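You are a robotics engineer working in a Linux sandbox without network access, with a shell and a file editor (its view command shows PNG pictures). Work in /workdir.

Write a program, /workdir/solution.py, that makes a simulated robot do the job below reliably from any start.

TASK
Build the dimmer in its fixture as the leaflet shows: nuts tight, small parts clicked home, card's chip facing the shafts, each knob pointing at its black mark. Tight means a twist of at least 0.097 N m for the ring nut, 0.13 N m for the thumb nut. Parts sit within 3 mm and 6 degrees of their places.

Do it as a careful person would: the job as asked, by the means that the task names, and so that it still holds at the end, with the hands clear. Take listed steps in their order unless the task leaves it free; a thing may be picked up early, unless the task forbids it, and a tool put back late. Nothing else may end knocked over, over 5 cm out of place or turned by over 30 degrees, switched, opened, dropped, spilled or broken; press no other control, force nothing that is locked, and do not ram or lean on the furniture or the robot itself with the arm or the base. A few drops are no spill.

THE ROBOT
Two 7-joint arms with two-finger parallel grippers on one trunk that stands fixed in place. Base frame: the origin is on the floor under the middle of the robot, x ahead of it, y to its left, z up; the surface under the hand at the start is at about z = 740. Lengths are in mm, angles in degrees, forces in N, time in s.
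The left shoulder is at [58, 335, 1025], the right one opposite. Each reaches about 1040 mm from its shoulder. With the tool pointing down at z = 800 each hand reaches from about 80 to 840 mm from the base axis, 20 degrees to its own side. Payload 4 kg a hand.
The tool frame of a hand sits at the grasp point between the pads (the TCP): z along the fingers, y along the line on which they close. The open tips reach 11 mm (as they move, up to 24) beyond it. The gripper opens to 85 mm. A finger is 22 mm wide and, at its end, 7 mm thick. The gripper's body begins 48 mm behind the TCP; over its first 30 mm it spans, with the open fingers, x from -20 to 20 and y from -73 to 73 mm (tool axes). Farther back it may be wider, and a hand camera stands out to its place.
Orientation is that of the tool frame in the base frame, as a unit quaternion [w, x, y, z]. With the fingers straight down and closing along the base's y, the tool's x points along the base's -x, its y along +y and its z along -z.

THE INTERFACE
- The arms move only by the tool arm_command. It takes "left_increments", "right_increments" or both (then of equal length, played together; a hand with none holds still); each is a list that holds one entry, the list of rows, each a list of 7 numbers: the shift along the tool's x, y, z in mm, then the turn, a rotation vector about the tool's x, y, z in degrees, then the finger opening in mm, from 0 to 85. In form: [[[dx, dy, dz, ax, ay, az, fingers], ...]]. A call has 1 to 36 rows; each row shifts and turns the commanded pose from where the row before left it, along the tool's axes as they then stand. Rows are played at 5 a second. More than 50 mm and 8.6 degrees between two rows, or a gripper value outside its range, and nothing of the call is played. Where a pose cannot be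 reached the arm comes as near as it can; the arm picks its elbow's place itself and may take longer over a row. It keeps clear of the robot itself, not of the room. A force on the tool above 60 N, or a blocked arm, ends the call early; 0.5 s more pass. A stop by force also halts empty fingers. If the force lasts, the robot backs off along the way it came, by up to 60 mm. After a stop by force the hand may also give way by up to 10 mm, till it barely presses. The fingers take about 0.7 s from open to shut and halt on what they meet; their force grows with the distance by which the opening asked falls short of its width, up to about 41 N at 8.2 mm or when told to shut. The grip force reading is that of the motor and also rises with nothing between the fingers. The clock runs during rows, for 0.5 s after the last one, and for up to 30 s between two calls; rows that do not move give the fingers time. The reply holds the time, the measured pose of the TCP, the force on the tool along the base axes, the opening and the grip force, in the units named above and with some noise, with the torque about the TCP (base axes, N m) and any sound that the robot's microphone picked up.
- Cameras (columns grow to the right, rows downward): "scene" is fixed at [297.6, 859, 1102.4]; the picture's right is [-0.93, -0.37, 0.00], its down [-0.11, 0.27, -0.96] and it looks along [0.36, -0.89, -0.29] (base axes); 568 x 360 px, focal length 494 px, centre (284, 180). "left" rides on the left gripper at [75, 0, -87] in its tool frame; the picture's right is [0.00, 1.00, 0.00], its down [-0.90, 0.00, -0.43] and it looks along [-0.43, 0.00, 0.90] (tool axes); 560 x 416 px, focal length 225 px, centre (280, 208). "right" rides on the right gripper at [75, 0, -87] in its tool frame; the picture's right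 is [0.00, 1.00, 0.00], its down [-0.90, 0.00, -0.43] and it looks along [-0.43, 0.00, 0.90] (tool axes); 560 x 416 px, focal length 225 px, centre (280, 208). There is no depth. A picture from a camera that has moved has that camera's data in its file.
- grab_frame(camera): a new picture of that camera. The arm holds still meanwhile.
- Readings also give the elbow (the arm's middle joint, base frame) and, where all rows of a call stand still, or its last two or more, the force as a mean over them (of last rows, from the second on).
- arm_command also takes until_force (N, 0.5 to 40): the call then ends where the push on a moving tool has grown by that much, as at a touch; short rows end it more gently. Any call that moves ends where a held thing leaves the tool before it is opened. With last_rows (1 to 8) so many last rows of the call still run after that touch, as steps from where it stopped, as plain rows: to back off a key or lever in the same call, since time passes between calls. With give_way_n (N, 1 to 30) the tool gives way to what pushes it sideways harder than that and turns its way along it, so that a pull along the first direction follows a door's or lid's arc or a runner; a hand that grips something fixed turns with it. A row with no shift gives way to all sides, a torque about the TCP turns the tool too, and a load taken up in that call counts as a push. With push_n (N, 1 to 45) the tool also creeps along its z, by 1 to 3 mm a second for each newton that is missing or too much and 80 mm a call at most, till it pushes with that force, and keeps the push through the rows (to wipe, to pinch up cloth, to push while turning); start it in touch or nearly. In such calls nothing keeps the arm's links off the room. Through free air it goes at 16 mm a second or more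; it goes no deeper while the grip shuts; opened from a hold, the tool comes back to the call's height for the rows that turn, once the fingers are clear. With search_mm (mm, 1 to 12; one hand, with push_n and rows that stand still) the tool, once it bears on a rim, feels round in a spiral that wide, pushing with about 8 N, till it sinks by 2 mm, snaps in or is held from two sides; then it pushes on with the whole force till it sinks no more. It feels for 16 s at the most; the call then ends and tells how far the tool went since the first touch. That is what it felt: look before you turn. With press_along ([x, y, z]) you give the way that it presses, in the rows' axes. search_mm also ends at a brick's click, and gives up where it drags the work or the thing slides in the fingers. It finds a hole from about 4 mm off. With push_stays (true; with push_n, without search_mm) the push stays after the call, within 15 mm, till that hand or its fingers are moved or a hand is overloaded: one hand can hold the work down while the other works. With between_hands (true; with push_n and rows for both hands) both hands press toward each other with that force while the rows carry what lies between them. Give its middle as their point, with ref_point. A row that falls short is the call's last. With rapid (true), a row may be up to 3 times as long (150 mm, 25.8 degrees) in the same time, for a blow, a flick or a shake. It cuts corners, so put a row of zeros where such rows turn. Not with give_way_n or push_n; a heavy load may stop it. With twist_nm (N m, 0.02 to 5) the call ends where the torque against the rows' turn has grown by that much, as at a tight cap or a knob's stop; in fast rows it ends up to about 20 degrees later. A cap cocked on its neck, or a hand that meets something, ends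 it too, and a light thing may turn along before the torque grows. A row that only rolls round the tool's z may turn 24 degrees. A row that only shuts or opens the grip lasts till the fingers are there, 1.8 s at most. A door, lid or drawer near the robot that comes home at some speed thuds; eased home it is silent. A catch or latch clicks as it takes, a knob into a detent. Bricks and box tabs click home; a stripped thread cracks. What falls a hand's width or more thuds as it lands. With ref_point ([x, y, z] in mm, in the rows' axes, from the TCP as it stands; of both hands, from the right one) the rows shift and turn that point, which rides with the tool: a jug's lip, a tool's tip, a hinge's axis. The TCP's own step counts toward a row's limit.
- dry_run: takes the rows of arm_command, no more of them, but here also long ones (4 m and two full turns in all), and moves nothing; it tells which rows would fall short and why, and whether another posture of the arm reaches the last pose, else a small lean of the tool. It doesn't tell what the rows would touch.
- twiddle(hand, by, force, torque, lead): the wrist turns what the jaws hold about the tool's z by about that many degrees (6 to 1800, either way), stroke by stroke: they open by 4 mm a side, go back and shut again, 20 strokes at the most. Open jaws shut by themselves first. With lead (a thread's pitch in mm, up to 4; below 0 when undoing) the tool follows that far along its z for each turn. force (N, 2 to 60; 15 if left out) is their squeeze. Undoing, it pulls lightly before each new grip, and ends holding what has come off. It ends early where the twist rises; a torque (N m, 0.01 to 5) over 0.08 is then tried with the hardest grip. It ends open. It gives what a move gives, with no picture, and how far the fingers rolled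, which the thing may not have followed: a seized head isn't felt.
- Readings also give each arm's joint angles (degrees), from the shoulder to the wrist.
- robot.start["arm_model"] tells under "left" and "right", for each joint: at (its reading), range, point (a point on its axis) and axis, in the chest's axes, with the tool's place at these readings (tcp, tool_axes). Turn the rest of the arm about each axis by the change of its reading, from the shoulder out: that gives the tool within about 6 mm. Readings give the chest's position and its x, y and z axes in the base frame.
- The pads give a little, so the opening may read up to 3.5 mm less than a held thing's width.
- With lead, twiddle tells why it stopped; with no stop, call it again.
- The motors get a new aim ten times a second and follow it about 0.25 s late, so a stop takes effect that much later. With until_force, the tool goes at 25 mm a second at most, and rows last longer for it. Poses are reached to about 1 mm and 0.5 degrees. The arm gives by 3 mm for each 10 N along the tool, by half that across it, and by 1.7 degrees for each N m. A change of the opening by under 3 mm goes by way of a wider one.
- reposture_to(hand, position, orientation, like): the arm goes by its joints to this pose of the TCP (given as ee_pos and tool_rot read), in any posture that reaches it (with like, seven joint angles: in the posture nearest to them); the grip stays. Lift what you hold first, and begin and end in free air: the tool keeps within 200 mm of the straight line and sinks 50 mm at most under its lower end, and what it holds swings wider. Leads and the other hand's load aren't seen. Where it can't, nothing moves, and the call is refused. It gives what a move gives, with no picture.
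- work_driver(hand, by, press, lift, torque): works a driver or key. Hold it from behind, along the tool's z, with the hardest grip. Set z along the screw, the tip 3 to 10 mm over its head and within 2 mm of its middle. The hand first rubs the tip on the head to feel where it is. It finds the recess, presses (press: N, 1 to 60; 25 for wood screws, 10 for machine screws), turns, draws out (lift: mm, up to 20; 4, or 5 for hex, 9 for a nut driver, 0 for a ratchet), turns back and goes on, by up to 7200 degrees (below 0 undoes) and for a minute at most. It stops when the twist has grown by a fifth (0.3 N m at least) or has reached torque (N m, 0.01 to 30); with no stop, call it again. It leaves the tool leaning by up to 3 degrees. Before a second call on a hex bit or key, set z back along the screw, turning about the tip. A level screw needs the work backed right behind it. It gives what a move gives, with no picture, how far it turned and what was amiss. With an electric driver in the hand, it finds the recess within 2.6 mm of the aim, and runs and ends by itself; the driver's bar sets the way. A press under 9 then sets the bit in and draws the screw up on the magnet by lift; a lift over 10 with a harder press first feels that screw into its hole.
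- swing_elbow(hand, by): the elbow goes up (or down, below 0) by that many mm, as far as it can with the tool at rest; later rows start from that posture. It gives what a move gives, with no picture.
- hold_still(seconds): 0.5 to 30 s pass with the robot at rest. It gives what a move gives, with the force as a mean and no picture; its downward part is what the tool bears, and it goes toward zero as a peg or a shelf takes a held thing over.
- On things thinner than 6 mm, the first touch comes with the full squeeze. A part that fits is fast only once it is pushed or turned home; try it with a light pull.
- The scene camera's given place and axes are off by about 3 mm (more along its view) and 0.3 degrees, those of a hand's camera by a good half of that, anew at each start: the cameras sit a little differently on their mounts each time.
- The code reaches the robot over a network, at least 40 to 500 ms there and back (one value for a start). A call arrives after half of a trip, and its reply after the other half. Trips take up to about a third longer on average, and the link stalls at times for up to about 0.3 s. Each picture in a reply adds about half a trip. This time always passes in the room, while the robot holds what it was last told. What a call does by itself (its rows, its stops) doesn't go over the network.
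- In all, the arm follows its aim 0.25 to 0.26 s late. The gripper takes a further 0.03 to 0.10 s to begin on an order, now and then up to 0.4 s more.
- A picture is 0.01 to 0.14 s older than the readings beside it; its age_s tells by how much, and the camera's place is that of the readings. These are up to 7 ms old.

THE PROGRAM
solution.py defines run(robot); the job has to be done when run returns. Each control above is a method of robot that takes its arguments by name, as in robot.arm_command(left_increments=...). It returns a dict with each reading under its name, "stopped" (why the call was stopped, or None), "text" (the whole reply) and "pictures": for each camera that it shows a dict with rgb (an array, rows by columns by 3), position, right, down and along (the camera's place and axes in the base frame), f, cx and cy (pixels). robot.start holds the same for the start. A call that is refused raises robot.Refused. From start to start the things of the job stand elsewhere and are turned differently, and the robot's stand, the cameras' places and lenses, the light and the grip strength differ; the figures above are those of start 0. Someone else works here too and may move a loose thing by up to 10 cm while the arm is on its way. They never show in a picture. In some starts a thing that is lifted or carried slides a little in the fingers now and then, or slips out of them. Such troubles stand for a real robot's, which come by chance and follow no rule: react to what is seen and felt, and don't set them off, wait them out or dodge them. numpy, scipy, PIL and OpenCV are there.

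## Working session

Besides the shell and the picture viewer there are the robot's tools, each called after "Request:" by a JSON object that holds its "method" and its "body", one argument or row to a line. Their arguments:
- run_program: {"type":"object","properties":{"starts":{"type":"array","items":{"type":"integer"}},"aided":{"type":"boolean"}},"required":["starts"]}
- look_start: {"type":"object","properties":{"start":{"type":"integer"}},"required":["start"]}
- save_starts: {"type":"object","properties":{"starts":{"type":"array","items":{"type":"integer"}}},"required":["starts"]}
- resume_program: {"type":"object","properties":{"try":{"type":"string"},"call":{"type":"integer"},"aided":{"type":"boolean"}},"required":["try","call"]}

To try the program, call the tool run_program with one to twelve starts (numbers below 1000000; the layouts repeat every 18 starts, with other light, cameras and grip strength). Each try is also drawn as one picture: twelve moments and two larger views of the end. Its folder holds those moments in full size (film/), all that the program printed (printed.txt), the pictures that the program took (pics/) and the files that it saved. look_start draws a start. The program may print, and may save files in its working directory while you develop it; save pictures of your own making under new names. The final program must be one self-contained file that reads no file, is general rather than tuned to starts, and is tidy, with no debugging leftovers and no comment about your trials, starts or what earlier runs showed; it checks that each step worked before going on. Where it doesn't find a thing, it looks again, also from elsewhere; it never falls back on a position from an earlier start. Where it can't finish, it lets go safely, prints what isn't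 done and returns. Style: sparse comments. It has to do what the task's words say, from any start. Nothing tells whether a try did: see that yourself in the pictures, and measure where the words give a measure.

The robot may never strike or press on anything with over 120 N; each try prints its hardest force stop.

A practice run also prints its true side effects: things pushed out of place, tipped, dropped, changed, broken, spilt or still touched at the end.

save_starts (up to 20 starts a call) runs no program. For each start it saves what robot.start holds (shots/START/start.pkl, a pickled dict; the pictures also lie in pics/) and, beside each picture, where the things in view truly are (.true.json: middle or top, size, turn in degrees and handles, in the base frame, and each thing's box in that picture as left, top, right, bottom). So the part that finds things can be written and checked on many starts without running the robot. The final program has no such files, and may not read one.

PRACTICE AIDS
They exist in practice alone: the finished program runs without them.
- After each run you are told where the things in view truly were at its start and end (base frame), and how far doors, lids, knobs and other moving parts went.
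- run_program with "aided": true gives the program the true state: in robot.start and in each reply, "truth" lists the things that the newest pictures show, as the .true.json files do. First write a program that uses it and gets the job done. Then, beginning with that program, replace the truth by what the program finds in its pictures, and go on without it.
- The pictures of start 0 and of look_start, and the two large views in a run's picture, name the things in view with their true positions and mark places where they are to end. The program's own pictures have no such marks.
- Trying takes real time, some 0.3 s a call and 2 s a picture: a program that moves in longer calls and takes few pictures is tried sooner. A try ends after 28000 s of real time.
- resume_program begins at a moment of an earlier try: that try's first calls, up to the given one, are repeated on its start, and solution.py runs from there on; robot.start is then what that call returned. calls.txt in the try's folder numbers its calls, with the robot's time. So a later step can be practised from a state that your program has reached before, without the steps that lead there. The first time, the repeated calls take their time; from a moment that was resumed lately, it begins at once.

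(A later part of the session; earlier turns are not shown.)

```bash
cd /workdir && cat src/f_job.py | sed -n 418,660p; cat src/z_dev.py; cat build.py; cat d1.py; cat m20.py
```

```text
        """Puts the held part on a free piece of bench, or the upright card back into its slot."""
        thing, others = Thing(arm.load.kind, arm.now @ arm.load.pose, fall=arm.load.fall), self.obstacles()
        slotted = thing.kind is card_kind and not thing.fall
        slots = [tray.pose @ IN_TRAY[card_kind] for tray in others if tray.kind is tray_kind and slotted]
        for T in itertools.chain(slots, (spot @ thing.rest for spot in self.free_spots(thing))):
            if posture_cost(arm, T @ inv(arm.load.pose), arm.held + SPARE, others) < 14:
                self.put_down(arm, T)
                self.in_tray |= {card_kind} if any(T is slot for slot in slots) else set()
                return
        raise Trouble(f"there is no free place for the {thing.kind.name}")

    def put_down(self, arm, T):
        tool = T @ inv(arm.load.pose)
        self.travel(arm, tool)
        arm.go(shifted(tool, Z * 14), speed=5, until_force=4)
        if not arm.reply["stopped"]:
            arm.go(shifted(tool, -Z * 10), speed=1.5, until_force=3)
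        self.loose.append(Thing(arm.load.kind, T, fall=arm.load.fall))
        self.upturned += [T] if T[2, 2] < -0.9 else []
        self.let_go(arm)

    def let_go(self, arm, far=45, way=Z, aside=None):
        arm.load = None
        arm.grip(min(arm.width + RELEASE, 85))
        if aside is not None:
            arm.go(shifted(arm.aim, aside), rest=2)
        arm.go(shifted(arm.aim, way * 6), arm.eased(shifted(arm.aim, way * far), REACH + 2), speed=10, rest=3)

    # ------------------------------------------------------------ fitting

    def see_load(self, arm):
        """Finds out whether the part has slid in the fingers."""
        view = arm.look()
        kind, T = arm.load.kind, view.tool @ arm.load.pose
        frame = flat(*apply(view.tool, Z * 18), heading(cross(view.tool[:3, 1], Z)))
        tipped = [frame @ pose(R=rot(Y * a)) @ inv(frame) @ T for a in (range(-8, 9) if kind.large else [0])]
        U = sweep(kind.shape, tipped, -np.outer(np.arange(0, 12 if kind.large else 6, 0.5), Z), [view])[0]
        U = fit(kind.shape, T, [view], (1, 0, 4, 0, 3, 0.5) if kind.large else (0.3, 0, 4, 0, 0, 0), frame=frame, start=U)
        gain = support(kind.shape, U, [view])[0] - support(kind.shape, T, [view])[0]
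        if kind.large and gain > -0.05 or kind is not fuse_kind and gain > 0.15 and T[2, 3] - U[2, 3] > 2.5:
            arm.load.pose = inv(view.tool) @ U

    def insert(self, arm, step, seat):
        """Brings the held part onto its seat, a nut onto its thread, the fuse into the mouth of its clips."""
        self.travel(arm, seat @ inv(arm.load.pose))
        for attempt, aside in enumerate((0, 0, 1.5, -1.5, 3, -3) if step.kind is fuse_kind else (0, 0, 0)):
            arm.settle(arm.eased(shifted(seat @ inv(arm.load.pose), Z * (step.rim + 9)), REACH + 2), 1.5, 2,
                       speed=5, until_force=5)
            self.check_grip(arm)
            self.see_load(arm)
            tool = shifted(seat, X * aside) @ inv(arm.load.pose)
            arm.settle(arm.eased(shifted(tool, Z * (step.rim + 3)), REACH + 4), 0.6, 3, speed=3)
            if step.rim > 40:
                arm.go(shifted(tool, Z * 30), speed=4, until_force=4, rest=2)
            arm.go(shifted(tool, -Z * 2.5), speed=1.5, until_force=4)
            self.check_grip(arm)
            sunk = tool[2, 3] + step.thread + (5.3 if step.kind is fuse_kind else 1.5)
            if not self.heard(*CLICKS) and step.kind is not fuse_kind and (step.push or arm.at[2] > sunk):
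                arm.play([arm.still()] * 3, push_n=step.push or 9, search_mm=2.5 + 1.5 * attempt,
                         press_along=[float(v) for v in -arm.now[2, :3]])
                self.check_grip(arm)
            if step.kind is ring_kind and arm.at[2] < tool[2, 3] + 2:
                arm.load.turn_over()
                raise Trouble(f"the {step.name} slid over its thread: it is upside down")
            if self.heard(*CLICKS) or arm.at[2] < sunk:
                return
            arm.go(shifted(arm.aim, Z * (tool[2, 3] + step.rim + 4 - arm.aim[2, 3])), speed=4)
        raise Trouble(f"the {step.name} did not go into its place")

    def seats(self, step):
        seat = self.frame @ next(thing for thing in self.built if thing.kind is step.base).pose @ step.seat
        return turned(seat, range(0, 360, 360 if step.kind.shape is KNOB else step.kind.period or 15))

    def place(self, step, plan):
        kind, arm, seat = step.kind, plan.arm, plan.arm.fixture @ inv(self.frame) @ plan.goal
        self.listen_anew()
        self.insert(arm, step, seat)
        # The back of a finger at the fuse's end would brush the card and pull it out.
        self.let_go(arm, aside=-Y * RELEASE / 2 if kind is fuse_kind else None)
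        if kind.large:
            view, others = arm.look(), self.assembly(arm)
            seat = fit(kind.shape, seat, [view], (0.5, 0.5, 0, 0, 0, 0.3), others=others)
            if support(kind.shape, seat, [view], others)[0] < 0.45:
                raise Trouble(f"the {step.name} does not sit as it should")
        self.built.append(Thing(kind, inv(arm.fixture) @ seat))
        self.placed, self.rolled = True, 0.0

    def unplace(self):
        self.built.pop()
        self.placed = False

    def press_home(self, step):
        """Presses on the part with the shut finger tips, and tells whether it is home."""
        arm, p = self.handiest(self.built[STEPS.index(step) + 1].pose)
        tool = arm.over(p + Z * step.top, 180, 0)
        self.travel(arm, arm.eased(shifted(tool, Z * 45)), 0)
        arm.settle(shifted(tool, Z * 10), speed=5, until_force=5)
        self.listen_anew()
        arm.go(shifted(tool, -Z * 4), speed=1.5, until_force=3)
        if arm.reply["stopped"] and not self.heard(*CLICKS):
            arm.go(shifted(tool, -Z * (GIVE * step.push + 3)), speed=1.5, until_force=step.push)
        home = self.heard(*CLICKS) or abs(arm.at[2] - tool[2, 3]) < 1.5
        arm.go(shifted(arm.aim, Z * 8), speed=4)
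        arm.go(arm.eased(shifted(tool, Z * 45), REACH + 2), speed=10, rest=3)
        arm.grip(40)
        return home

    def shows_part(self):
        """Whether the last part's colour is seen in its place, if need be from several sides."""
        thing = self.built[-1]
        arm, p = self.handiest(thing.pose)
        shares = (silhouette(view, thing.kind, arm.fixture @ thing.pose) or 0
                  for view in itertools.chain([arm.look()], self.look_round(arm, p, 90)))
        return any(share > (0.15 if thing.kind.shape is LENS else 0.35) for share in shares)

    def screw_down(self, step):
        """Turns a nut till the twist has twice risen to well over the least that is asked."""
        arm, p = self.handiest(self.built[-1].pose)
        width, yaw, tight = step.kind.grips[0].width, arm.bearing(p) + 255, 0
        p = p + Z * (2.5 if step.kind is ring_kind else 4.5)
        self.travel(arm, arm.eased(arm.over(p + Z * 45, yaw, width)), width + SPARE)
        for stroke in range(10):
            up = max(step.thread - step.pitch * self.rolled / 360, 1.0)
            arm.settle(arm.over(p + Z * up, yaw, width), 0.7, 3, fingers=width + SPARE, speed=5, until_force=5)
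            if arm.reply["stopped"]:
                raise Trouble(f"the fingers did not get round the {step.name}")
            if not stroke:
                squeeze = arm.grip(0)[arm.name + "_grasp_force"]
                if abs(arm.width - width) > 2:
                    self.unplace()
                    raise Trouble(f"the {step.name} is not on its thread")
                arm.grip(width + SPARE)
            early = tight and self.rolled < 0.7 * 360 * step.thread / step.pitch
            turn = -150 if early else 60 if tight else 900
            reply = arm.read(self.robot.twiddle(hand=arm.name, by=turn, lead=step.pitch * np.sign(turn).item(),
                                                torque=step.torque * float(np.clip(squeeze / 18, 1.25, 1.5))))
            arm.aim, arm.fingers = arm.now, min(arm.width, 85)
            self.rolled += abs(reply["fingers rolled"]) * np.sign(turn)
            stiff = any(words in (reply["stopped"] or "") for words in ("torque asked", "too hard"))
            tight = tight + 1 if stiff and not early else 0
            if tight > 1:
                return self.let_go(arm)
        raise Trouble(f"the {step.name} did not come tight")

    def check_pointer(self, step):
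        """A fitted knob cannot be turned: one that is off its mark is pulled off and set on anew."""
        seat = self.built[-1].pose
        arm, p = self.handiest(seat)
        readings = (pointer(view, arm.fixture @ seat) for view in self.look_round(arm, p, 70))
        angle = next((angle for angle, clearly in readings if clearly > 0.2), None)
        if angle is None:
            raise Trouble(f"the pointer of the {step.name} was not seen")
        off = wrap(angle - heading((arm.fixture @ seat)[:3, 0]))
        if abs(off) < 4:
            return
        seat, others = turned(seat, [off])[0], self.assembly(self.arms[0])[:-1]
        plan = choose(self.arms, step.kind.grips, self.frame @ seat, self.seats(step), others, others)
        if plan.arm:
            arm, knob = plan.arm, Thing(step.kind, plan.arm.fixture @ seat)
            self.travel(arm, arm.eased(shifted(knob.pose @ plan.grip.tool, Z * 42)), plan.grip.width + SPARE)
            self.grasp(arm, knob, plan.grip)
            if arm.go(shifted(arm.aim, Z * (step.rim + 12)), speed=2, until_force=25)["stopped"]:
                self.let_go(arm)
            else:
                self.unplace()
                self.place(step, plan)
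        raise Trouble(f"the {step.name} was {off:.0f} degrees off its mark")

    def do(self, step):
        if not self.placed:
            self.place(step, self.fetch(step.kind, self.seats(step)))
        popped = self.heard("pop")
        if step.thread:
            self.screw_down(step)
        elif step.push:
            home = self.heard(*CLICKS) or self.press_home(step)
            if not self.shows_part():
                self.unplace()
                raise Trouble(f"the {step.name} is not in its place")
            if not home:
                raise Trouble(f"the {step.name} did not click home")
        if popped or self.heard("pop"):
            self.mend(step)
        if step.kind.shape is KNOB:
            self.check_pointer(step)
        self.placed, self.dismissed = False, []

    def mend(self, step):
        """Something has popped out of its catch: presses on each part that lies open."""
        for earlier in itertools.takewhile(lambda earlier: not earlier.kind.large, STEPS[STEPS.index(step)::-1]):
            if earlier.push and not self.press_home(earlier):
                raise Trouble(f"the {earlier.name} has come loose")

    # ------------------------------------------------------------ recovering

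    def back_off(self):
        """Puts down what a hand still holds, and raises the hands."""
        for arm in self.arms:
            if arm.load and arm.width < 1.2:
                arm.load = None
        for arm in sorted(self.arms, key=lambda arm: arm.load is not None):
            if arm.load:
                arm.held = arm.width
                arm.go(arm.eased(shifted(arm.aim, Z * 5), REACH + 2), speed=4)
                self.set_aside(arm)
            elif arm.at[2] < self.middle[2] + 110 or self.other(arm).load:
                self.let_go(arm, 35, -arm.now[:3, 2] if self.other(arm).load else Z)
        self.loose = []

    def persist(self, name, action, *arguments):
        """Tries an action a few times, backing off after each failure."""
        for attempt in range(6):
            self.wary = attempt > 0
            try:
                if self.wary:
                    self.back_off()
                return action(*arguments)
            except Exception as trouble:
                print(f"{name}: {trouble}")
        raise Trouble(f"gave up on the {name}")

    def withdraw(self):
        try:
            self.back_off()
            self.both_to(PARK)
        except Exception as trouble:
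            print(f"withdrawing: {trouble}")
            for arm in self.arms:
                if arm.load:
                    arm.go(shifted(arm.aim, Z * (self.middle[2] - arm.at[2])), speed=4, until_force=3)
                self.let_go(arm, 60)


def run(robot):
    job, left = Job(robot), list(STEPS)
    try:
        job.persist("fixture", job.find_fixture)
        while left:
            job.persist(left[0].name, job.do, left[0])
            left.pop(0)
    except Trouble as trouble:
        print(f"{trouble}; not done:", ", ".join(step.name for step in left))
    job.withdraw()
import pickle as _pk, os as _os, time as _tm
np.set_printoptions(precision=2, suppress=True, linewidth=200)
_out = open('out.txt', 'w')
def say(*a): print(*a, file=_out, flush=True)
def six(T): return np.concatenate([T[:3, 3], rotvec(T)])
class Recorder:
    def __init__(s, robot, n=0):
        s.robot, s.start, s.Refused, s.n, s.pics = robot, robot.start, robot.Refused, n, 0
        s.file = open('calls.pkl', 'wb'); _pk.dump(('start', {}, robot.start), s.file); s.file.flush(); s.truth = {}
    def __getattr__(s, name):
        def call(**kw):
            try: r = getattr(s.robot, name)(**kw)
            except s.Refused as e:
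                say('   REFUSED', name, e); _pk.dump((name, kw, str(e)), s.file); raise
            s.n += 1
            keep = dict(r)
            if r.get('pictures'): keep['pictures'] = {c: {**p, 'rgb': cv2.imencode('.png', p['rgb'][..., ::-1])[1]} for c, p in r['pictures'].items()}
            _pk.dump((name, kw, keep), s.file); s.file.flush()
            opt = ' '.join(f'{k[0]}{len(v[0])}' if k.endswith('increments') else f'{k}={v}' for k, v in kw.items() if k not in ('position', 'orientation'))
            line = f'   #{s.n} {name[:3]} {opt}'
            if name == 'grab_frame': line += f' pic{s.pics}'; s.pics += 1
            hands = [h for h in ('left', 'right') if h + '_increments' in kw or kw.get('hand') == h]
            if 't' in r:
                line += f" t={r['t']}"
                for h in hands if len(hands) == 1 else []: line += f" {r[h+'_ee_pos']} F{r[h+'_force']} w{r[h+'_width']} g{r[h+'_grasp_force']}"
            if r.get('stopped'): line += ' STOP ' + str(r['stopped'])
            extra = [l for l in r.get('text', '').split('\n') if l.strip() and not l.startswith(('left_', 'right_', 't:', 'chest', 'left ', 'right ')) and l != r.get('stopped') and l not in str(r.get('stopped'))]
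            if name != 'grab_frame' and extra: line += ' | ' + ' | '.join(extra)
            say(line.replace('the force on the tool changed by as much as was asked', 'force').replace("; the commanded pose now lies on the row's line, as far along as the tool got", ' [line]').replace('; the commanded pose is now the measured one', ' [meas]').replace('stopped in ', '').replace(' (right hand)', '').replace(' (left hand)', ''))
            return r
        return call
import glob,sys
# python build.py [dev files...]  -> solution.py ; without arguments the final program
src=''.join(open(f).read() for f in sorted(glob.glob('/workdir/src/[a-y]*.py')))
if len(sys.argv)>1: src+='\n'+open('/workdir/src/z_dev.py').read()+''.join('\n'+open(f).read() for f in sys.argv[1:])
open('/workdir/solution.py','w').write(src); compile(src,'solution.py','exec')
import traceback as _tb, sys as _sys
_STARTS=[[526.8,242.2,1015.7],[432.0,157.5,1065.4],[521.7,151.5,1026.2],[489.4,236.3,1033.3],[504.6,201.8,1012.1],[508.2,192.6,1049.0],[425.1,632.6,1044.0],[474.8,264.2,1067.3],[478.9,256.8,1081.9],[429.9,162.4,1075.6],[442.1,126.4,1050.9],[489.4,236.1,1051.0],[470.6,271.4,1080.8],[486.9,241.4,1034.9],[466.1,279.4,1067.6],[516.3,169.4,1030.0],[515.1,173.5,993.0],[498.4,216.3,1058.8]]
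MODES={}
_mode={}
_truth=[None]
def _tname(n): return n.replace(' lamp','').replace('blue relay','relay').replace('dimmer ','').replace('red driver ','').replace('ceramic ','')
def _cmp(kind,T):
    c=apply(T,(kind.shape.bounds[0]+kind.shape.bounds[1])/2)
    L=[t for t in _truth[0] or [] if _tname(t['name'])==kind.name]
    if not L: return ''
    t=min(L,key=lambda t:np.linalg.norm(c-t['centre']))
    y=wrap(t['yaw']+(-135 if kind.shape is KNOB else 90)-heading(T[:3,0]))
    return f" TRUE d={np.round(t['centre']-c,1)} yaw={y if kind.period or kind.shape is KNOB else 0:.0f} tilt={t.get('tilt')}"
def _wrap(cls,name,after=None,before=None):
    f=getattr(cls,name)
    def g(*a,**k):
        t0=_tm.process_time(); b=before(*a,**k) if before else None
        r=f(*a,**k)
        if after: after(r,b,_tm.process_time()-t0,*a,**k)
        return r
    setattr(cls,name,g)
def _look2(self):
    r=self.robot.grab_frame(camera=self.name); _truth[0]=r.get('truth'); picture=r['pictures'][self.name]
    self.eye.mounts = self.eye.mounts[-14:] + [inv(self.now) @ camera_pose(picture)]
    v=View(self.eye, picture, self.width); self.last=v
    _pk.dump(('meta',dict(arm=self.name,errors=self.eye.errors,mount=self.eye.mount,width=self.width,fixture=self.fixture,now=self.now,load=self.load and (self.load.kind.name,self.load.pose),
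        built=[(t.kind.name,t.pose) for t in _job[0].built],loose=[(t.kind.name,t.pose,t.score) for t in _job[0].loose],caller=[f.name for f in _tb.extract_stack() if f.name not in ('g','_look2','<listcomp>','<genexpr>')][-3:]),None),self.robot.file); self.robot.file.flush()
    return v
Arm.look=_look2
_job=[None]
def _th(t): return (t.kind.name,*map(int,t.at[:2]),int(t.score*100))+((f'fall{t.fall}',) if t.fall else ())
def _pl(p): return f'cost={p.cost:.1f}'+(f' {p.arm.name} w={p.grip.width:.1f} lean={between(p.grip.tool[:3,2],-Z):.0f}' if p.arm else ' NONE')+(' then '+_pl(p.then) if p.then else '')
_wrap(Job,'calibrate',lambda r,b,dt,j,a,T: say('>> cal',a.name,r,six(a.fixture),a.eye.errors))
_wrap(Job,'survey',lambda r,b,dt,j,w: say('>> survey',w.name,f'{dt:.0f}s',[_th(t) for t in j.loose]))
_wrap(Job,'fallen',lambda r,b,dt,j,k,v,n: say('>> fallen',k.name,f'{dt:.0f}s',[str(_th(t))+_cmp(k,t.pose) for t in r]))
_wrap(Job,'look_closely',lambda r,b,dt,j,a,t: say('>> hover',a.name,t.kind.name,f'{dt:.1f}s',None if r is None else f'{six(inv(t.pose)@r.pose)[[0,1,2,5]]} s={r.score:.2f} fall={r.fall}'+_cmp(t.kind,r.pose)))
_wrap(Job,'plan_stop',lambda r,b,dt,j,t,g: say('>> STOP plan',f'{dt:.0f}s',_pl(r),r.arm and six(r.goal)))
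_wrap(Job,'approach',before=lambda j,p,t: say('>> plan',_th(t),_pl(p)))
_wrap(Job,'grasp',lambda r,b,dt,j,a,t,g,*w: say('>> grasp',a.name,t.kind.name,t.at,f'w={a.width} g={a.reply[a.name+"_grasp_force"]} yaw={a.split(t.pose@g.tool)[1]:.0f} stretch={a.stretch(t.pose@g.tool):.0f}'))
_wrap(Job,'see_load',lambda r,b,dt,j,a: say('>> inhand',a.load.pose[:3,3]-b[:3,3],rotvec(a.load.pose@inv(b)),'sup %.2f %d'%support(a.load.kind.shape,a.last.tool@a.load.pose,[a.last]),_cmp(a.load.kind,a.last.tool@a.load.pose)),lambda j,a:a.load.pose.copy())
_wrap(Job,'insert',lambda r,b,dt,j,a,s,T: say('>> insert',s.name,j.heard(*CLICKS),(a.now@a.load.pose)[:3,3]-T[:3,3],f"{a.reply['t']-b:.0f}s"),lambda j,a,*x:a.reply['t'])
_wrap(Job,'press_home',lambda r,b,dt,j,s: say('>> press_home',s.name,r))
_wrap(Job,'shows_part',lambda r,b,dt,j: say('>> shows',r,_cmp(j.built[-1].kind,j.arms[0].fixture@j.built[-1].pose)))
_wrap(Job,'screw_down',lambda r,b,dt,j,s: say('>> screwed',s.name,j.rolled))
_wrap(Job,'hand_over',before=lambda j,p: say('>> HANDOVER',six(p.goal)))
_wrap(Job,'put_down',before=lambda j,a,T,*f: say('>> put_down',a.name,a.load.kind.name,six(T)))
_wrap(Job,'check_pointer',lambda r,b,dt,j,s: say('>> aimed',_cmp(s.kind,j.frame@j.built[-1].pose)))
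_wrap(Job,'do',before=lambda j,s: say('>> ====',s.name,'t=',max(a.reply['t'] for a in j.arms),'call',j.robot.n,_tm.strftime('%H:%M:%S'),f'cpu={_tm.process_time():.0f}'))
_rng=np.random.default_rng(5)
def _drop(r,b,dt,j,a,t,g):
    d=_mode.get('drop',{})
    key=[k for k in d if k in t.kind.name]
    if key:
        tilt,high=d.pop(key[0]); say('>> DROP',t.kind.name,tilt,high)
        tip=apply(a.aim,Z*20); ax=a.aim[:3,1]*np.sign(cross(a.aim[:3,1],-Z)@unit(tip-a.shoulder))
        T=pose(tip+Z*high,rot(ax*tilt))@pose(-tip)@a.aim
        a.go(shifted(a.aim,Z*high),T,speed=15,rest=2); a.grip(a.width+14); a.go(shifted(a.aim,Z*40),rest=3); a.go(pose(a.aim[:3,3],rot(-ax*tilt)@a.aim[:3,:3]),fingers=0,rest=4); j.check_grip(a)
_wrap(Job,'take',_drop)
def _flip(j,kind,goals):
    if kind is ring_kind and _mode.pop('flip',0):
        for t in j.candidates(kind): j.upturned.append(t.pose); t.turn_over()
        _mode['flipping']=1
def _flipped(r,b,dt,j,p):
    if _mode.pop('flipping',0): j.upturned=[]; j.loose=[t for t in j.loose if t.kind is not ring_kind]
_wrap(Job,'fetch',before=_flip); _wrap(Job,'hand_over',_flipped)
_init=Job.__init__
def _init2(s,r): _init(s,r); _job[0]=s
Job.__init__=_init2
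_print=print
def print(*a,**k):
    if 'file' in k: _print(*a,**k)
    else:
        _print(*a); _print('>> !!',*a,file=_out,flush=True)
        e=_sys.exc_info()[1]
        if e is not None and not isinstance(e,Trouble): say('>> CRASH',_tb.format_exc())
_run=run
def run(robot):
    global _rng
    n=int(np.argmin(np.linalg.norm(np.array(_STARTS)-robot.start['left_ee_pos'],axis=1))); _mode.update(MODES.get(n,{})); say('>> layout',n,_mode)
    if 'skip' in _mode: STEPS[:]=[s for s in STEPS if not any(w in s.name for w in _mode['skip'])]
    if 'loose' in _mode: Job.screw_down=lambda j,s:None
    if 'misaim' in _mode:
        def wrong(r,b,dt,j,a,t,g):
            if t.kind.shape is KNOB: a.load.pose=a.load.pose@flat(0,0,0,-_mode['misaim'].pop())
        _wrap(Job,'take',wrong)
    if 'drop' in _mode:
        def persist(j,name,action,*args):
            for attempt in range(4):
                j.wary=attempt>0
                try:
                    if attempt: j.back_off()
                    return action(*args)
                except (Trouble,j.robot.Refused) as trouble: say('>> !!',name,trouble)
                except Exception: say('>> CRASH',_tb.format_exc())
            say('>> !! SKIPPED',name)
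            if args[0].kind.large: raise Trouble('large')
            j.back_off()
            if j.placed: j.placed=False
            else: STEPS.remove(args[0])
        Job.persist=persist
    try: _run(Recorder(robot))
    except Exception: say('>> CRASH',_tb.format_exc())
    say('>> END',_tm.strftime('%H:%M:%S'),f'cpu={_tm.process_time():.0f}')
def _m(cols,p,**kw):
    keys=['relay','card','thumb','ring',cols[0]+' lens',cols[1]+' lens',cols[0]+' knob',cols[1]+' knob','fuse']
    skip=['right thumb']+[c+' channel' for c in CHANNELS if c!=cols[2]]+[c+w for c in cols[2:] for w in(' lens',' knob')]
    return {'skip':skip,'loose':1,'drop':{k:q for k,q in zip(keys,p) if q},**kw}
MODES={0:_m(['red','yellow','green','blue'],[(30,40),(0,30),(40,60),(45,60),(40,50),None,(55,60),None,(0,25)]),
       9:_m(['blue','red','yellow','green'],[(30,60),(30,40),(45,70),None,(50,50),None,(55,60),None,(15,30)],flip=1),
       13:_m(['red','green','blue','yellow'],[(45,50),(0,70),(55,70),(40,90),(55,70),None,(45,70),None,(0,30)]),
       7:{'skip':('lens','right thumb','red channel','green channel','blue channel'),'misaim':[0,0,0,0,0,0,-40,12,-7]}}
```

```bash
cd /workdir && cat src/b_shapes.py src/d_plan.py
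```

```text
# ---------------------------------------------------------------- shapes

class Shape:
    """Edges to look for, and the boxes and upright cylinders that hide them or stand in the way."""

    def __init__(self, step=2.0):
        self.step = step
        self.points, self.tangents, self.radii = np.zeros((0, 3)), np.zeros((0, 3)), np.zeros(0)
        self.boxes, self.cylinders = np.zeros((0, 6)), np.zeros((0, 5))

    def edge(self, points, tangents, radius=0.0):
        self.points = np.vstack([self.points, points])
        self.tangents = np.vstack([self.tangents, np.broadcast_to(tangents, points.shape)])
        self.radii = np.append(self.radii, np.broadcast_to(radius, len(points)))
        return self

    def line(self, a, b, radius=0.0):
        a, b = np.array(a, float), np.array(b, float)
        n = int(np.clip(np.linalg.norm(b - a) / self.step - 1, 1, 24))
        return self.edge(np.linspace(a, b, n + 2)[1:-1], unit(b - a), radius)

    def rod(self, a, b, radius):
        return self.line(a, b, radius).line(a, b, -radius)

    def shoulder(self, z, r, rounding):
        out = around(np.arange(24) * 15)
        return self.edge(Z * z + r * out, cross(Z, out), rounding).edge(Z * z + r * out, cross(Z, out), -rounding)

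    def frame(self, x, y, hx, hy, z):
        for s in (-1, 1):
            self.line((x + s * hx, y - hy, z), (x + s * hx, y + hy, z))
            self.line((x - hx, y + s * hy, z), (x + hx, y + s * hy, z))
        return self

    def circle(self, x, y, z, r, span=180):
        n = int(max(8, np.radians(2 * span) * r / self.step))
        out = around(span * ((2 * np.arange(n) + 1) / n - 1))
        return self.edge((x, y, z) + r * out, cross(Z, out))

    def box(self, x, y, hx, hy, z0, z1, edges="top"):
        self.boxes = np.vstack([self.boxes, [x, y, (z0 + z1) / 2, hx, hy, (z1 - z0) / 2]])
        if "top" in edges:
            self.frame(x, y, hx, hy, z1)
        if "foot" in edges:
            self.frame(x, y, hx, hy, z0)
        if "sides" in edges:
            for a, b in itertools.product((-hx, hx), (-hy, hy)):
                self.line((x + a, y + b, z0), (x + a, y + b, z1))
        return self

    def cylinder(self, x, y, r, z0, z1, edges="top sides"):
        self.cylinders = np.vstack([self.cylinders, [x, y, (z0 + z1) / 2, r, (z1 - z0) / 2]])
        if "top" in edges:
            self.circle(x, y, z1, r)
        if "foot" in edges:
            self.circle(x, y, z0, r)
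        if "sides" in edges:
            self.rod((x, y, z0), (x, y, z1), r)
        return self

    def outline(self, eye):
        """The edge points, those of round sides moved out to where the eye sees them."""
        return self.points + unit(cross(self.tangents, self.points - eye)) * self.radii[:, None]

    def hides(self, eye, P, margin=-0.35):
        D = eye - P
        D = np.where(abs(D) < 1e-6, 1e-6, D)[:, None]
        off = self.boxes[:, :3] - P[:, None]
        half = np.maximum(self.boxes[:, 3:] + margin, 0.05)
        a, b = (off - half) / D, (off + half) / D
        hit = (np.maximum(np.minimum(a, b).max(2), 0) < np.minimum(np.maximum(a, b).min(2), 1)).any(1)
        off = self.cylinders[:, :3] - P[:, None]
        r, half = self.cylinders[:, 3] + margin, self.cylinders[:, 4] + margin
        dd, od = (D[..., :2] ** 2).sum(2), (off * D)[..., :2].sum(2)
        chord = np.sqrt(np.maximum(od * od - dd * ((off[..., :2] ** 2).sum(2) - r * r), 0))
        a, b = (off[..., 2] - half) / D[..., 2], (off[..., 2] + half) / D[..., 2]
        enter = np.maximum(np.maximum((od - chord) / dd, np.minimum(a, b)), 0)
        return hit | (enter < np.minimum((od + chord) / dd, np.maximum(a, b))).any(1)

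    def distance(self, P):
        """From each point to the nearest solid; below 0 inside."""
        out = abs(P[:, None] - self.boxes[:, :3]) - self.boxes[:, 3:]
        off = P[:, None] - self.cylinders[:, :3]
        rim = np.stack([np.hypot(off[..., 0], off[..., 1]), abs(off[..., 2])], 2) - self.cylinders[:, 3:]
        return np.hstack([np.linalg.norm(np.maximum(d, 0), axis=2) + np.minimum(d.max(2), 0)
                          for d in (out, rim)]).min(1)

    def solids(self):
        """For each solid, points along its rims and corners."""
        found = []
        for x, y, z, hx, hy, hz in self.boxes:
            rims = Shape(3.0).box(x, y, hx, hy, z - hz, z + hz, "top foot sides")
            found.append(np.vstack([rims.points, (x, y, z) + CORNERS * (hx, hy, hz)]))
        for x, y, z, r, hz in self.cylinders:
            found.append(Shape(3.0).cylinder(x, y, r, z - hz, z + hz, "top foot").points)
        return found

    def skin(self):
        return np.vstack(self.solids)

    def bounds(self):
        return self.skin.min(0), self.skin.max(0)

    def radius(self):
        return np.linalg.norm(self.skin[:, :2], axis=1).max()


CORNERS = lattice((-1, 1), (-1, 1), (-1, 1))


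@functools.lru_cache(maxsize=None)
def gripper(opening):
    """The hand in its tool frame."""
    shape, half, tip = Shape(), opening / 2, tip_depth(opening)
    for s in (-1, 1):
        shape.box(0, s * (half + 3.5), 11, 3.5, tip - 38, tip, "")
        shape.box(0, s * (half + 9.5), 7.5, 3, tip - 46, tip - 7.5, "")
        shape.box(0, s * (half + 7.5), 13.5, 6.5, tip - 60, tip - 40, "")
        shape.box(0, s * (half + 23), 13.5, 9, tip - 60, tip - 45, "")
    shape.box(0, 0, 20, 52 + half / 2, -80, tip - 60, "")
    return shape.box(0, 0, 42, 60, -200, -78, "").box(70, 0, 28, 25, -120, -97, "")


CHANNELS = {"red": 60.0, "yellow": 20.0, "green": -20.0, "blue": -60.0}
SHAFT_X, LENS_X, STUD_Y = -10.0, 18.0, 100.0
PINS = ((17, 78), (-17, 78), (17, -70), (-17, -78))


def fixture_shape():
    shape = Shape(5.0).box(0, 0, 49.5, 144.3, 0, 6).box(0, 0, 37.7, 123.5, 6, 12).box(0, 0, 28.8, 114.6, 12, 14)
    for x, y in itertools.product((-40, 40), (-135, 135)):
        shape.circle(x, y, 7.4, 3)
    for x, y in PINS:
        shape.cylinder(x, y, 3.4, 14, 20).cylinder(x, y, 1.6, 20, 27, "")
    for y in (-STUD_Y, STUD_Y):
        shape.cylinder(0, y, 4.25, 14, 42).cylinder(0, y, 2.0, 42, 57, "")
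    return shape


def board_shape():
    shape = Shape(3.5).box(0, 0, 24, 85, 0, 1.6)
    for x, y in PINS:
        shape.circle(x, y, 1.6, 2)
    for y in CHANNELS.values():
        shape.box(SHAFT_X, y, 8.3, 8.3, 1.6, 13, "").cylinder(SHAFT_X, y, 8.25, 13, 21.8, "top")
        shape.cylinder(SHAFT_X, y, 3.8, 21.8, 35.5, "sides").cylinder(SHAFT_X, y, 3, 35.5, 49)
    shape.box(13, 40, 10.3, 12.5, 1.6, 8.5).box(13, 0, 3.8, 15, 1.6, 8.4).frame(13, 0, 1.5, 12.8, 8.4)
    return shape.box(13, -28, 6, 3, 1.6, 9, "").box(13, -52, 6, 3, 1.6, 9, "")


def cover_shape():
    shape = Shape(4.0).box(0, 0, 29, 113, 0, 30, "top foot sides")
    for y in CHANNELS.values():
        shape.circle(SHAFT_X, y, 30, 4.2).circle(SHAFT_X, y, 30, 11.75, 125).circle(SHAFT_X, y, 30, 13.8, 125)
        shape.circle(LENS_X, y, 30, 3.9).circle(LENS_X, y, 30, 6.6).circle(LENS_X, y, 30, 8.9)
    return shape.circle(0, STUD_Y, 30, 3).circle(0, -STUD_Y, 30, 3)


def tray_shape():
    shape = Shape(3.0).box(0, 0, 45, 90, 0, 4).box(25, 45, 3.8, 15, 4, 11)
    for y in (-67.5, -22.5, 22.5, 67.5):
        shape.cylinder(-25, y, 7.2, 4, 9.5, "top").circle(-25, y, 9.5, 4.1)
    return shape.box(25, -33, 6, 3, 4, 15, "").box(25, -57, 6, 3, 4, 15, "")


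FIXTURE, BOARD, COVER, TRAY = fixture_shape(), board_shape(), cover_shape(), tray_shape()
RELAY = Shape().box(0, 0, 7.5, 9.5, 3, 18, "top foot sides").box(0, 0, 0.1, 0.1, 0, 3, "")
CARD = Shape().box(0, 0, 0.8, 12, 0, 19, "top sides").box(-1.8, 0, 1, 6, 9, 17, "")
FUSE = Shape().box(0, 0, 2.2, 16, -2.2, 2.2, "").rod((0, -16, 0), (0, 16, 0), 3)
THUMB_NUT = Shape().cylinder(0, 0, 8.7, 4, 12, "top foot sides").cylinder(0, 0, 5, 0, 4, "").circle(0, 0, 12, 2.7)
RING_NUT = Shape(1.5).cylinder(0, 0, 7.3, 0, 9, "top foot sides").circle(0, 0, 9, 4.1)
LENS = Shape(1.5).cylinder(0, 0, 3.6, 0, 6, "sides").circle(0, 0, 0, 3.3).cylinder(0, 0, 5.85, 6, 15, "foot sides")
LENS.shoulder(15.4, 3.1, 2.5).cylinder(0, 0, 4.7, 15, 17.8, "")
DOME = Shape().cylinder(0, 0, 5.7, 14.9, 15).cylinder(0, 0, 4.7, 15, 17.8)
KNOB = Shape().cylinder(0, 0, 10.1, 0, 17, "foot sides").cylinder(0, 0, 9.4, 17, 18, "top")


# ---------------------------------------------------------------- parts and grips

@dataclasses.dataclass(eq=False)
class Grip:
    """The tool's pose in a part's frame, and the part's width there."""
    tool: np.ndarray
    width: float
    cost: float


def grips(places, width, bite, floor, yaws, lean=40, cost=0.0):
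    """Grips whose finger tips reach down to bite at the part's axis, and nowhere under floor."""
    found = []
    for (x, y), yaw, pitch in itertools.product(places, yaws, range(-lean, lean + 1, 5)):
        R = rot(Z * yaw) @ FLIP @ rot(Y * pitch)
        along = np.clip((bite + 1 - floor) / (abs(R[2, 0]) + 1e-6), 5, 11)
        tip = np.array([x, y, max(bite, floor + along * abs(R[2, 0]))]) + (11 - along) * np.sign(R[2, 0]) * R[:, 0]
        found.append(Grip(pose(tip - tip_depth(width) * R[:, 2], R), width, cost + abs(pitch) / 5))
    return found


def clearance(P, others, enough=8.0):
    """The least distance from the points to these things, up to enough."""
    least = enough
    for shape, T in others:
        Q = apply(inv(T), P)
        Q = Q[((Q > shape.bounds[0] - enough) & (Q < shape.bounds[1] + enough)).all(1)]
        if len(Q):
            least = min(least, shape.distance(Q).min())
    return least


def room(shape, T, others, enough=8.0):
    """The least distance between a shape and these things, up to enough."""
    near = [(other, U) for other, U in others
            if np.linalg.norm(T[:2, 3] - U[:2, 3]) < other.radius + shape.radius + enough]
    if not near:
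        return enough
    theirs = np.vstack([apply(U, other.skin) for other, U in near])
    return min(clearance(apply(T, shape.skin), near, enough), clearance(theirs, [(shape, T)], enough))


@dataclasses.dataclass(eq=False)
class Kind:
    """A sort of part. It looks the same after a turn by period (0 if round); face is the piece that shows its colours.

    falls lists the ways in which it can lie, as (tilt, turn about its own axis); stub is how much of its lower end
    a hand may hold while the other hand takes it. marks tell one side from another: points and their colours,
    which for bare metal are none.
    """
    name: str
    shape: Shape
    colours: tuple
    period: int = 0
    grips: list = ()
    falls: tuple = ()
    stub: float = 0.0
    face: Shape = None
    bore: float = 0.0
    marks: tuple = ()

    @property
    def large(self):
        return self.shape.radius > 50

    def rests(self):
        """Its poses on a floor, upright first."""
        found = []
        for tilt, turn in ((0, 0), *self.falls):
            R = rot(Y * tilt) @ rot(Z * turn)
            P = self.shape.skin @ R.T
            found.append(pose((-(P[:, 0].min() + P[:, 0].max()) / 2 * (tilt > 0), 0, -P[:, 2].min()), R))
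        return found


@dataclasses.dataclass(eq=False)
class Thing:
    kind: Kind
    pose: np.ndarray
    score: float = 1.0
    fall: int = 0

    def __iter__(self):
        return iter((self.kind.shape, self.pose))

    @property
    def at(self):
        return self.pose[:3, 3]

    @property
    def rest(self):
        return self.kind.rests[self.fall]

    @property
    def ground(self):
        """The level frame on the floor under it."""
        return self.pose @ inv(self.rest)

    @property
    def lies(self):
        return self.rest[2, 2] < 0.5

    def turn_over(self):
        self.fall = 1 + self.kind.falls.index(OVER)
        self.pose = self.pose @ self.rest


ROUND, AXIS = range(0, 360, 15), [(0, 0)]
SIDE, OVER = (90, 0), (180, 0)
fixture_kind = Kind("fixture", FIXTURE, ("orange",), 180)
tray_kind = Kind("tray", TRAY, ("pale",), 360)
board_kind = Kind("board", BOARD, ("green",), 360, [
    grip for y in CHANNELS.values() for yaw in ROUND if abs(wrap(2 * yaw)) >= 90
    for grip in grips([(SHAFT_X, y)], 16.5, 13.5, 13.5, [yaw], cost=abs(y) / 10 + 2 - abs(wrap(2 * yaw)) / 90)])
cover_kind = Kind("cover", COVER, ("pale",), 360, [
    grip for y in range(-40, 41, 20) for grip in grips([(0, y)], 58, 8, 4, (90, 270), cost=abs(y) / 3)])
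relay_kind = Kind("relay", RELAY, ("blue",), 180, [
    grip for x, width, yaw, cost in ((0, 19, 0, 0), (-5, 19, 0, 2.5), (5, 19, 0, 2.5), (0, 15, 90, 2))
    for up in (0, 2) for grip in grips([(x, 0)], width, 10.5 + up, 9.5 + up, (yaw, yaw + 180), cost=cost + up)],
    (SIDE, (90, 90), OVER), 7, marks=((lattice((-5, 5), (-7, 7), [1]), ()),))
card_kind = Kind("card", CARD, ("red",), 360, [
    grip for bite in (11, 13) for grip in grips([(-1, 0)], 3.6, bite, bite - 1, (90, 270), cost=bite - 11)],
    (SIDE, (90, 180)), 7, marks=((lattice((-0.9, 0.9), range(-9, 10, 2), [3]), ("yellow", "orange")),
                                 (lattice([-2.9], range(-4, 5, 2), (12, 14)), ("dark", "pale", "other")),
                                 (lattice([0.9], range(-4, 5, 2), (12, 14)), ("red",))))
fuse_kind = Kind("fuse", FUSE, ("pale", "other"), 180, [
    grip for x in (0, -5, 5) for grip in grips([(x, 0)], 32, -2.2, -3.2, (0, 180), 40 - 6 * abs(x), abs(x) / 2)])
thumb_kind = Kind("thumb nut", THUMB_NUT, ("yellow", "orange"), 0, grips(AXIS, 17.6, 4.5, 1, ROUND),
                  ((47, 0), SIDE, OVER), 3.2, bore=2.6)
ring_kind = Kind("ring nut", RING_NUT, ("pale", "dark"), 0, grips(AXIS, 14.6, 2, 1, ROUND), (SIDE, OVER), 3,
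                 Shape().cylinder(0, 0, 7.3, 8.8, 9), 3.7)
lens_kinds = {colour: Kind(colour + " lens", LENS, (colour,), 0, grips(AXIS, 12, 7.4, 6.8, ROUND, 35), (SIDE, OVER),
                           4.5, DOME) for colour in CHANNELS}
knob_kinds = {colour: Kind(colour + " knob", KNOB, (colour,), 0, grips(AXIS, 20.4, 6, 1.5, ROUND), (SIDE, OVER), 6)
              for colour in CHANNELS}
NUTS = (thumb_kind, ring_kind)
SMALL = [relay_kind, *NUTS, *lens_kinds.values(), *knob_kinds.values()]
SPARE, RELEASE = 9.0, 4.5


def on_floor(thing, choices):
    return [Grip(inv(thing.rest) @ grip.tool, grip.width, grip.cost) for grip in choices]


def tip_height(thing):
    """How near the floor the finger tips go to pick up a fallen part; for the thin card they touch it."""
    return -1.0 if thing.kind is card_kind else 1.0


def rough_grips(thing):
    """For moving a part to a better place."""
    kind = thing.kind
    if thing.lies:
        length, width, _ = np.ptp(apply(thing.rest, kind.shape.skin), axis=0)
        low = tip_height(thing)
        return on_floor(thing, grips(AXIS, width, low, low, (0, 180)) + grips(AXIS, length, low, low, (90, 270), cost=3))
    if kind.shape is LENS:
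        return grips(AXIS, 12, 4, 1, ROUND, 45)
    if kind is relay_kind:
        return grips(AXIS, 19, 6, 2, (0, 180), 45) + grips(AXIS, 15, 6, 2, (90, 270), 45)
    if kind is not cover_kind:
        return kind.grips
    found = []
    for y, roll in itertools.product(range(-100, 101, 25), (0, -3, 3, -6, 6, -10, 10, -15, 15)):
        for grip in grips([(0, y)], 58, 3, 2, (90, 270), 65, abs(y) / 10 + abs(roll) * 1.3):
            tip = apply(grip.tool, Z * tip_depth(58))
            rolled = pose(tip + Z * abs(roll) * 0.68, rot(Y * roll)) @ pose(-tip) @ grip.tool
            found.append(Grip(rolled, grip.width, grip.cost))
    return found


def stub_grips(thing):
    """Grips on the lower end of a fallen part, which leave its top free for the other hand."""
    kind, rest = thing.kind, thing.rest
    width = np.ptp(apply(rest, kind.shape.skin[kind.shape.skin[:, 2] <= kind.stub])[:, 1])
    if rest[2, 2] > -0.5:
        low = tip_height(thing)
        return on_floor(thing, grips([apply(rest, Z * (kind.stub - 11))[:2]], width, low, low, (0, 180), 0))
    low = rest[2, 3] - kind.stub
    leaning = grips(AXIS, width, low, low, range(0, 360, kind.period or 45), 15)
    return on_floor(thing, [grip for grip in leaning if grip.cost == 3])


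def high_grips(kind, hold):
    """Grips that stay above the stub in the other hand; those that shut the same way as that hand come first."""
    found = []
    for grip in kind.grips:
        if kind is card_kind or grip.cost == 0:
            low = apply(grip.tool, gripper(round(grip.width)).boxes[0, :3] + CORNERS * (11, 0, 19))[:, 2].min()
            across = 1 - abs(grip.tool[:3, 1] @ hold.tool[:3, 1])
            found.append(Grip(shifted(grip.tool, Z * max(kind.stub + 2.4 - low, 0)), grip.width, grip.cost + 3 * across))
    return found


def posture_cost(arm, tool, opening, others):
    """How awkward it is to work at this pose, and to come down to it."""
    inward, hand = -arm.side * (tool[1, 3] - arm.fixture[1, 3]), gripper(round(opening))
    if inward > 220 or not arm.reaches(tool) or apply(tool, hand.skin)[:, 2].min() < arm.fixture[2, 3] - 1.5:
        return np.inf
    gap = room(hand, tool, others, 5.0)
    return ((5 - gap) ** 2 / 2 + 30 * (gap < 0.3) + max(inward, 0) / 100 + max(arm.stretch(tool) - 715, 0) / 10
            + (max(abs(arm.wrist_angles(tool)[1]) - 100, 0) / 30) ** 2)


@dataclasses.dataclass
class Plan:
    """Who grips a part how, and where it goes; then is the other hand's share."""
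    cost: float = 60.0
    arm: Arm = None
    grip: Grip = None
    goal: np.ndarray = None
    then: "Plan" = None


def choose(arms, choices, T, goals, here, there):
    """The cheapest plan for taking a part from T to one of the goals."""
    best, known = Plan(), {}
    for grip, arm in itertools.product(sorted(choices, key=lambda grip: grip.cost), arms):
        if grip.cost >= best.cost:
            break
        cost = grip.cost + posture_cost(arm, T @ grip.tool, grip.width + SPARE, here)
        if cost < best.cost:
            yaw = arm.split(T @ grip.tool)[1]
            for goal, tool in zip(goals, np.array(goals) @ grip.tool):
                key = arm, (tool.round(1) + 0).tobytes()
                if key not in known:
                    known[key] = posture_cost(arm, tool, grip.width + RELEASE, there), arm.split(tool)[1]
                total = cost + known[key][0] + abs(known[key][1] - yaw) / 200
                if total < best.cost:
                    best = Plan(total, arm, grip, goal)
    return best
```

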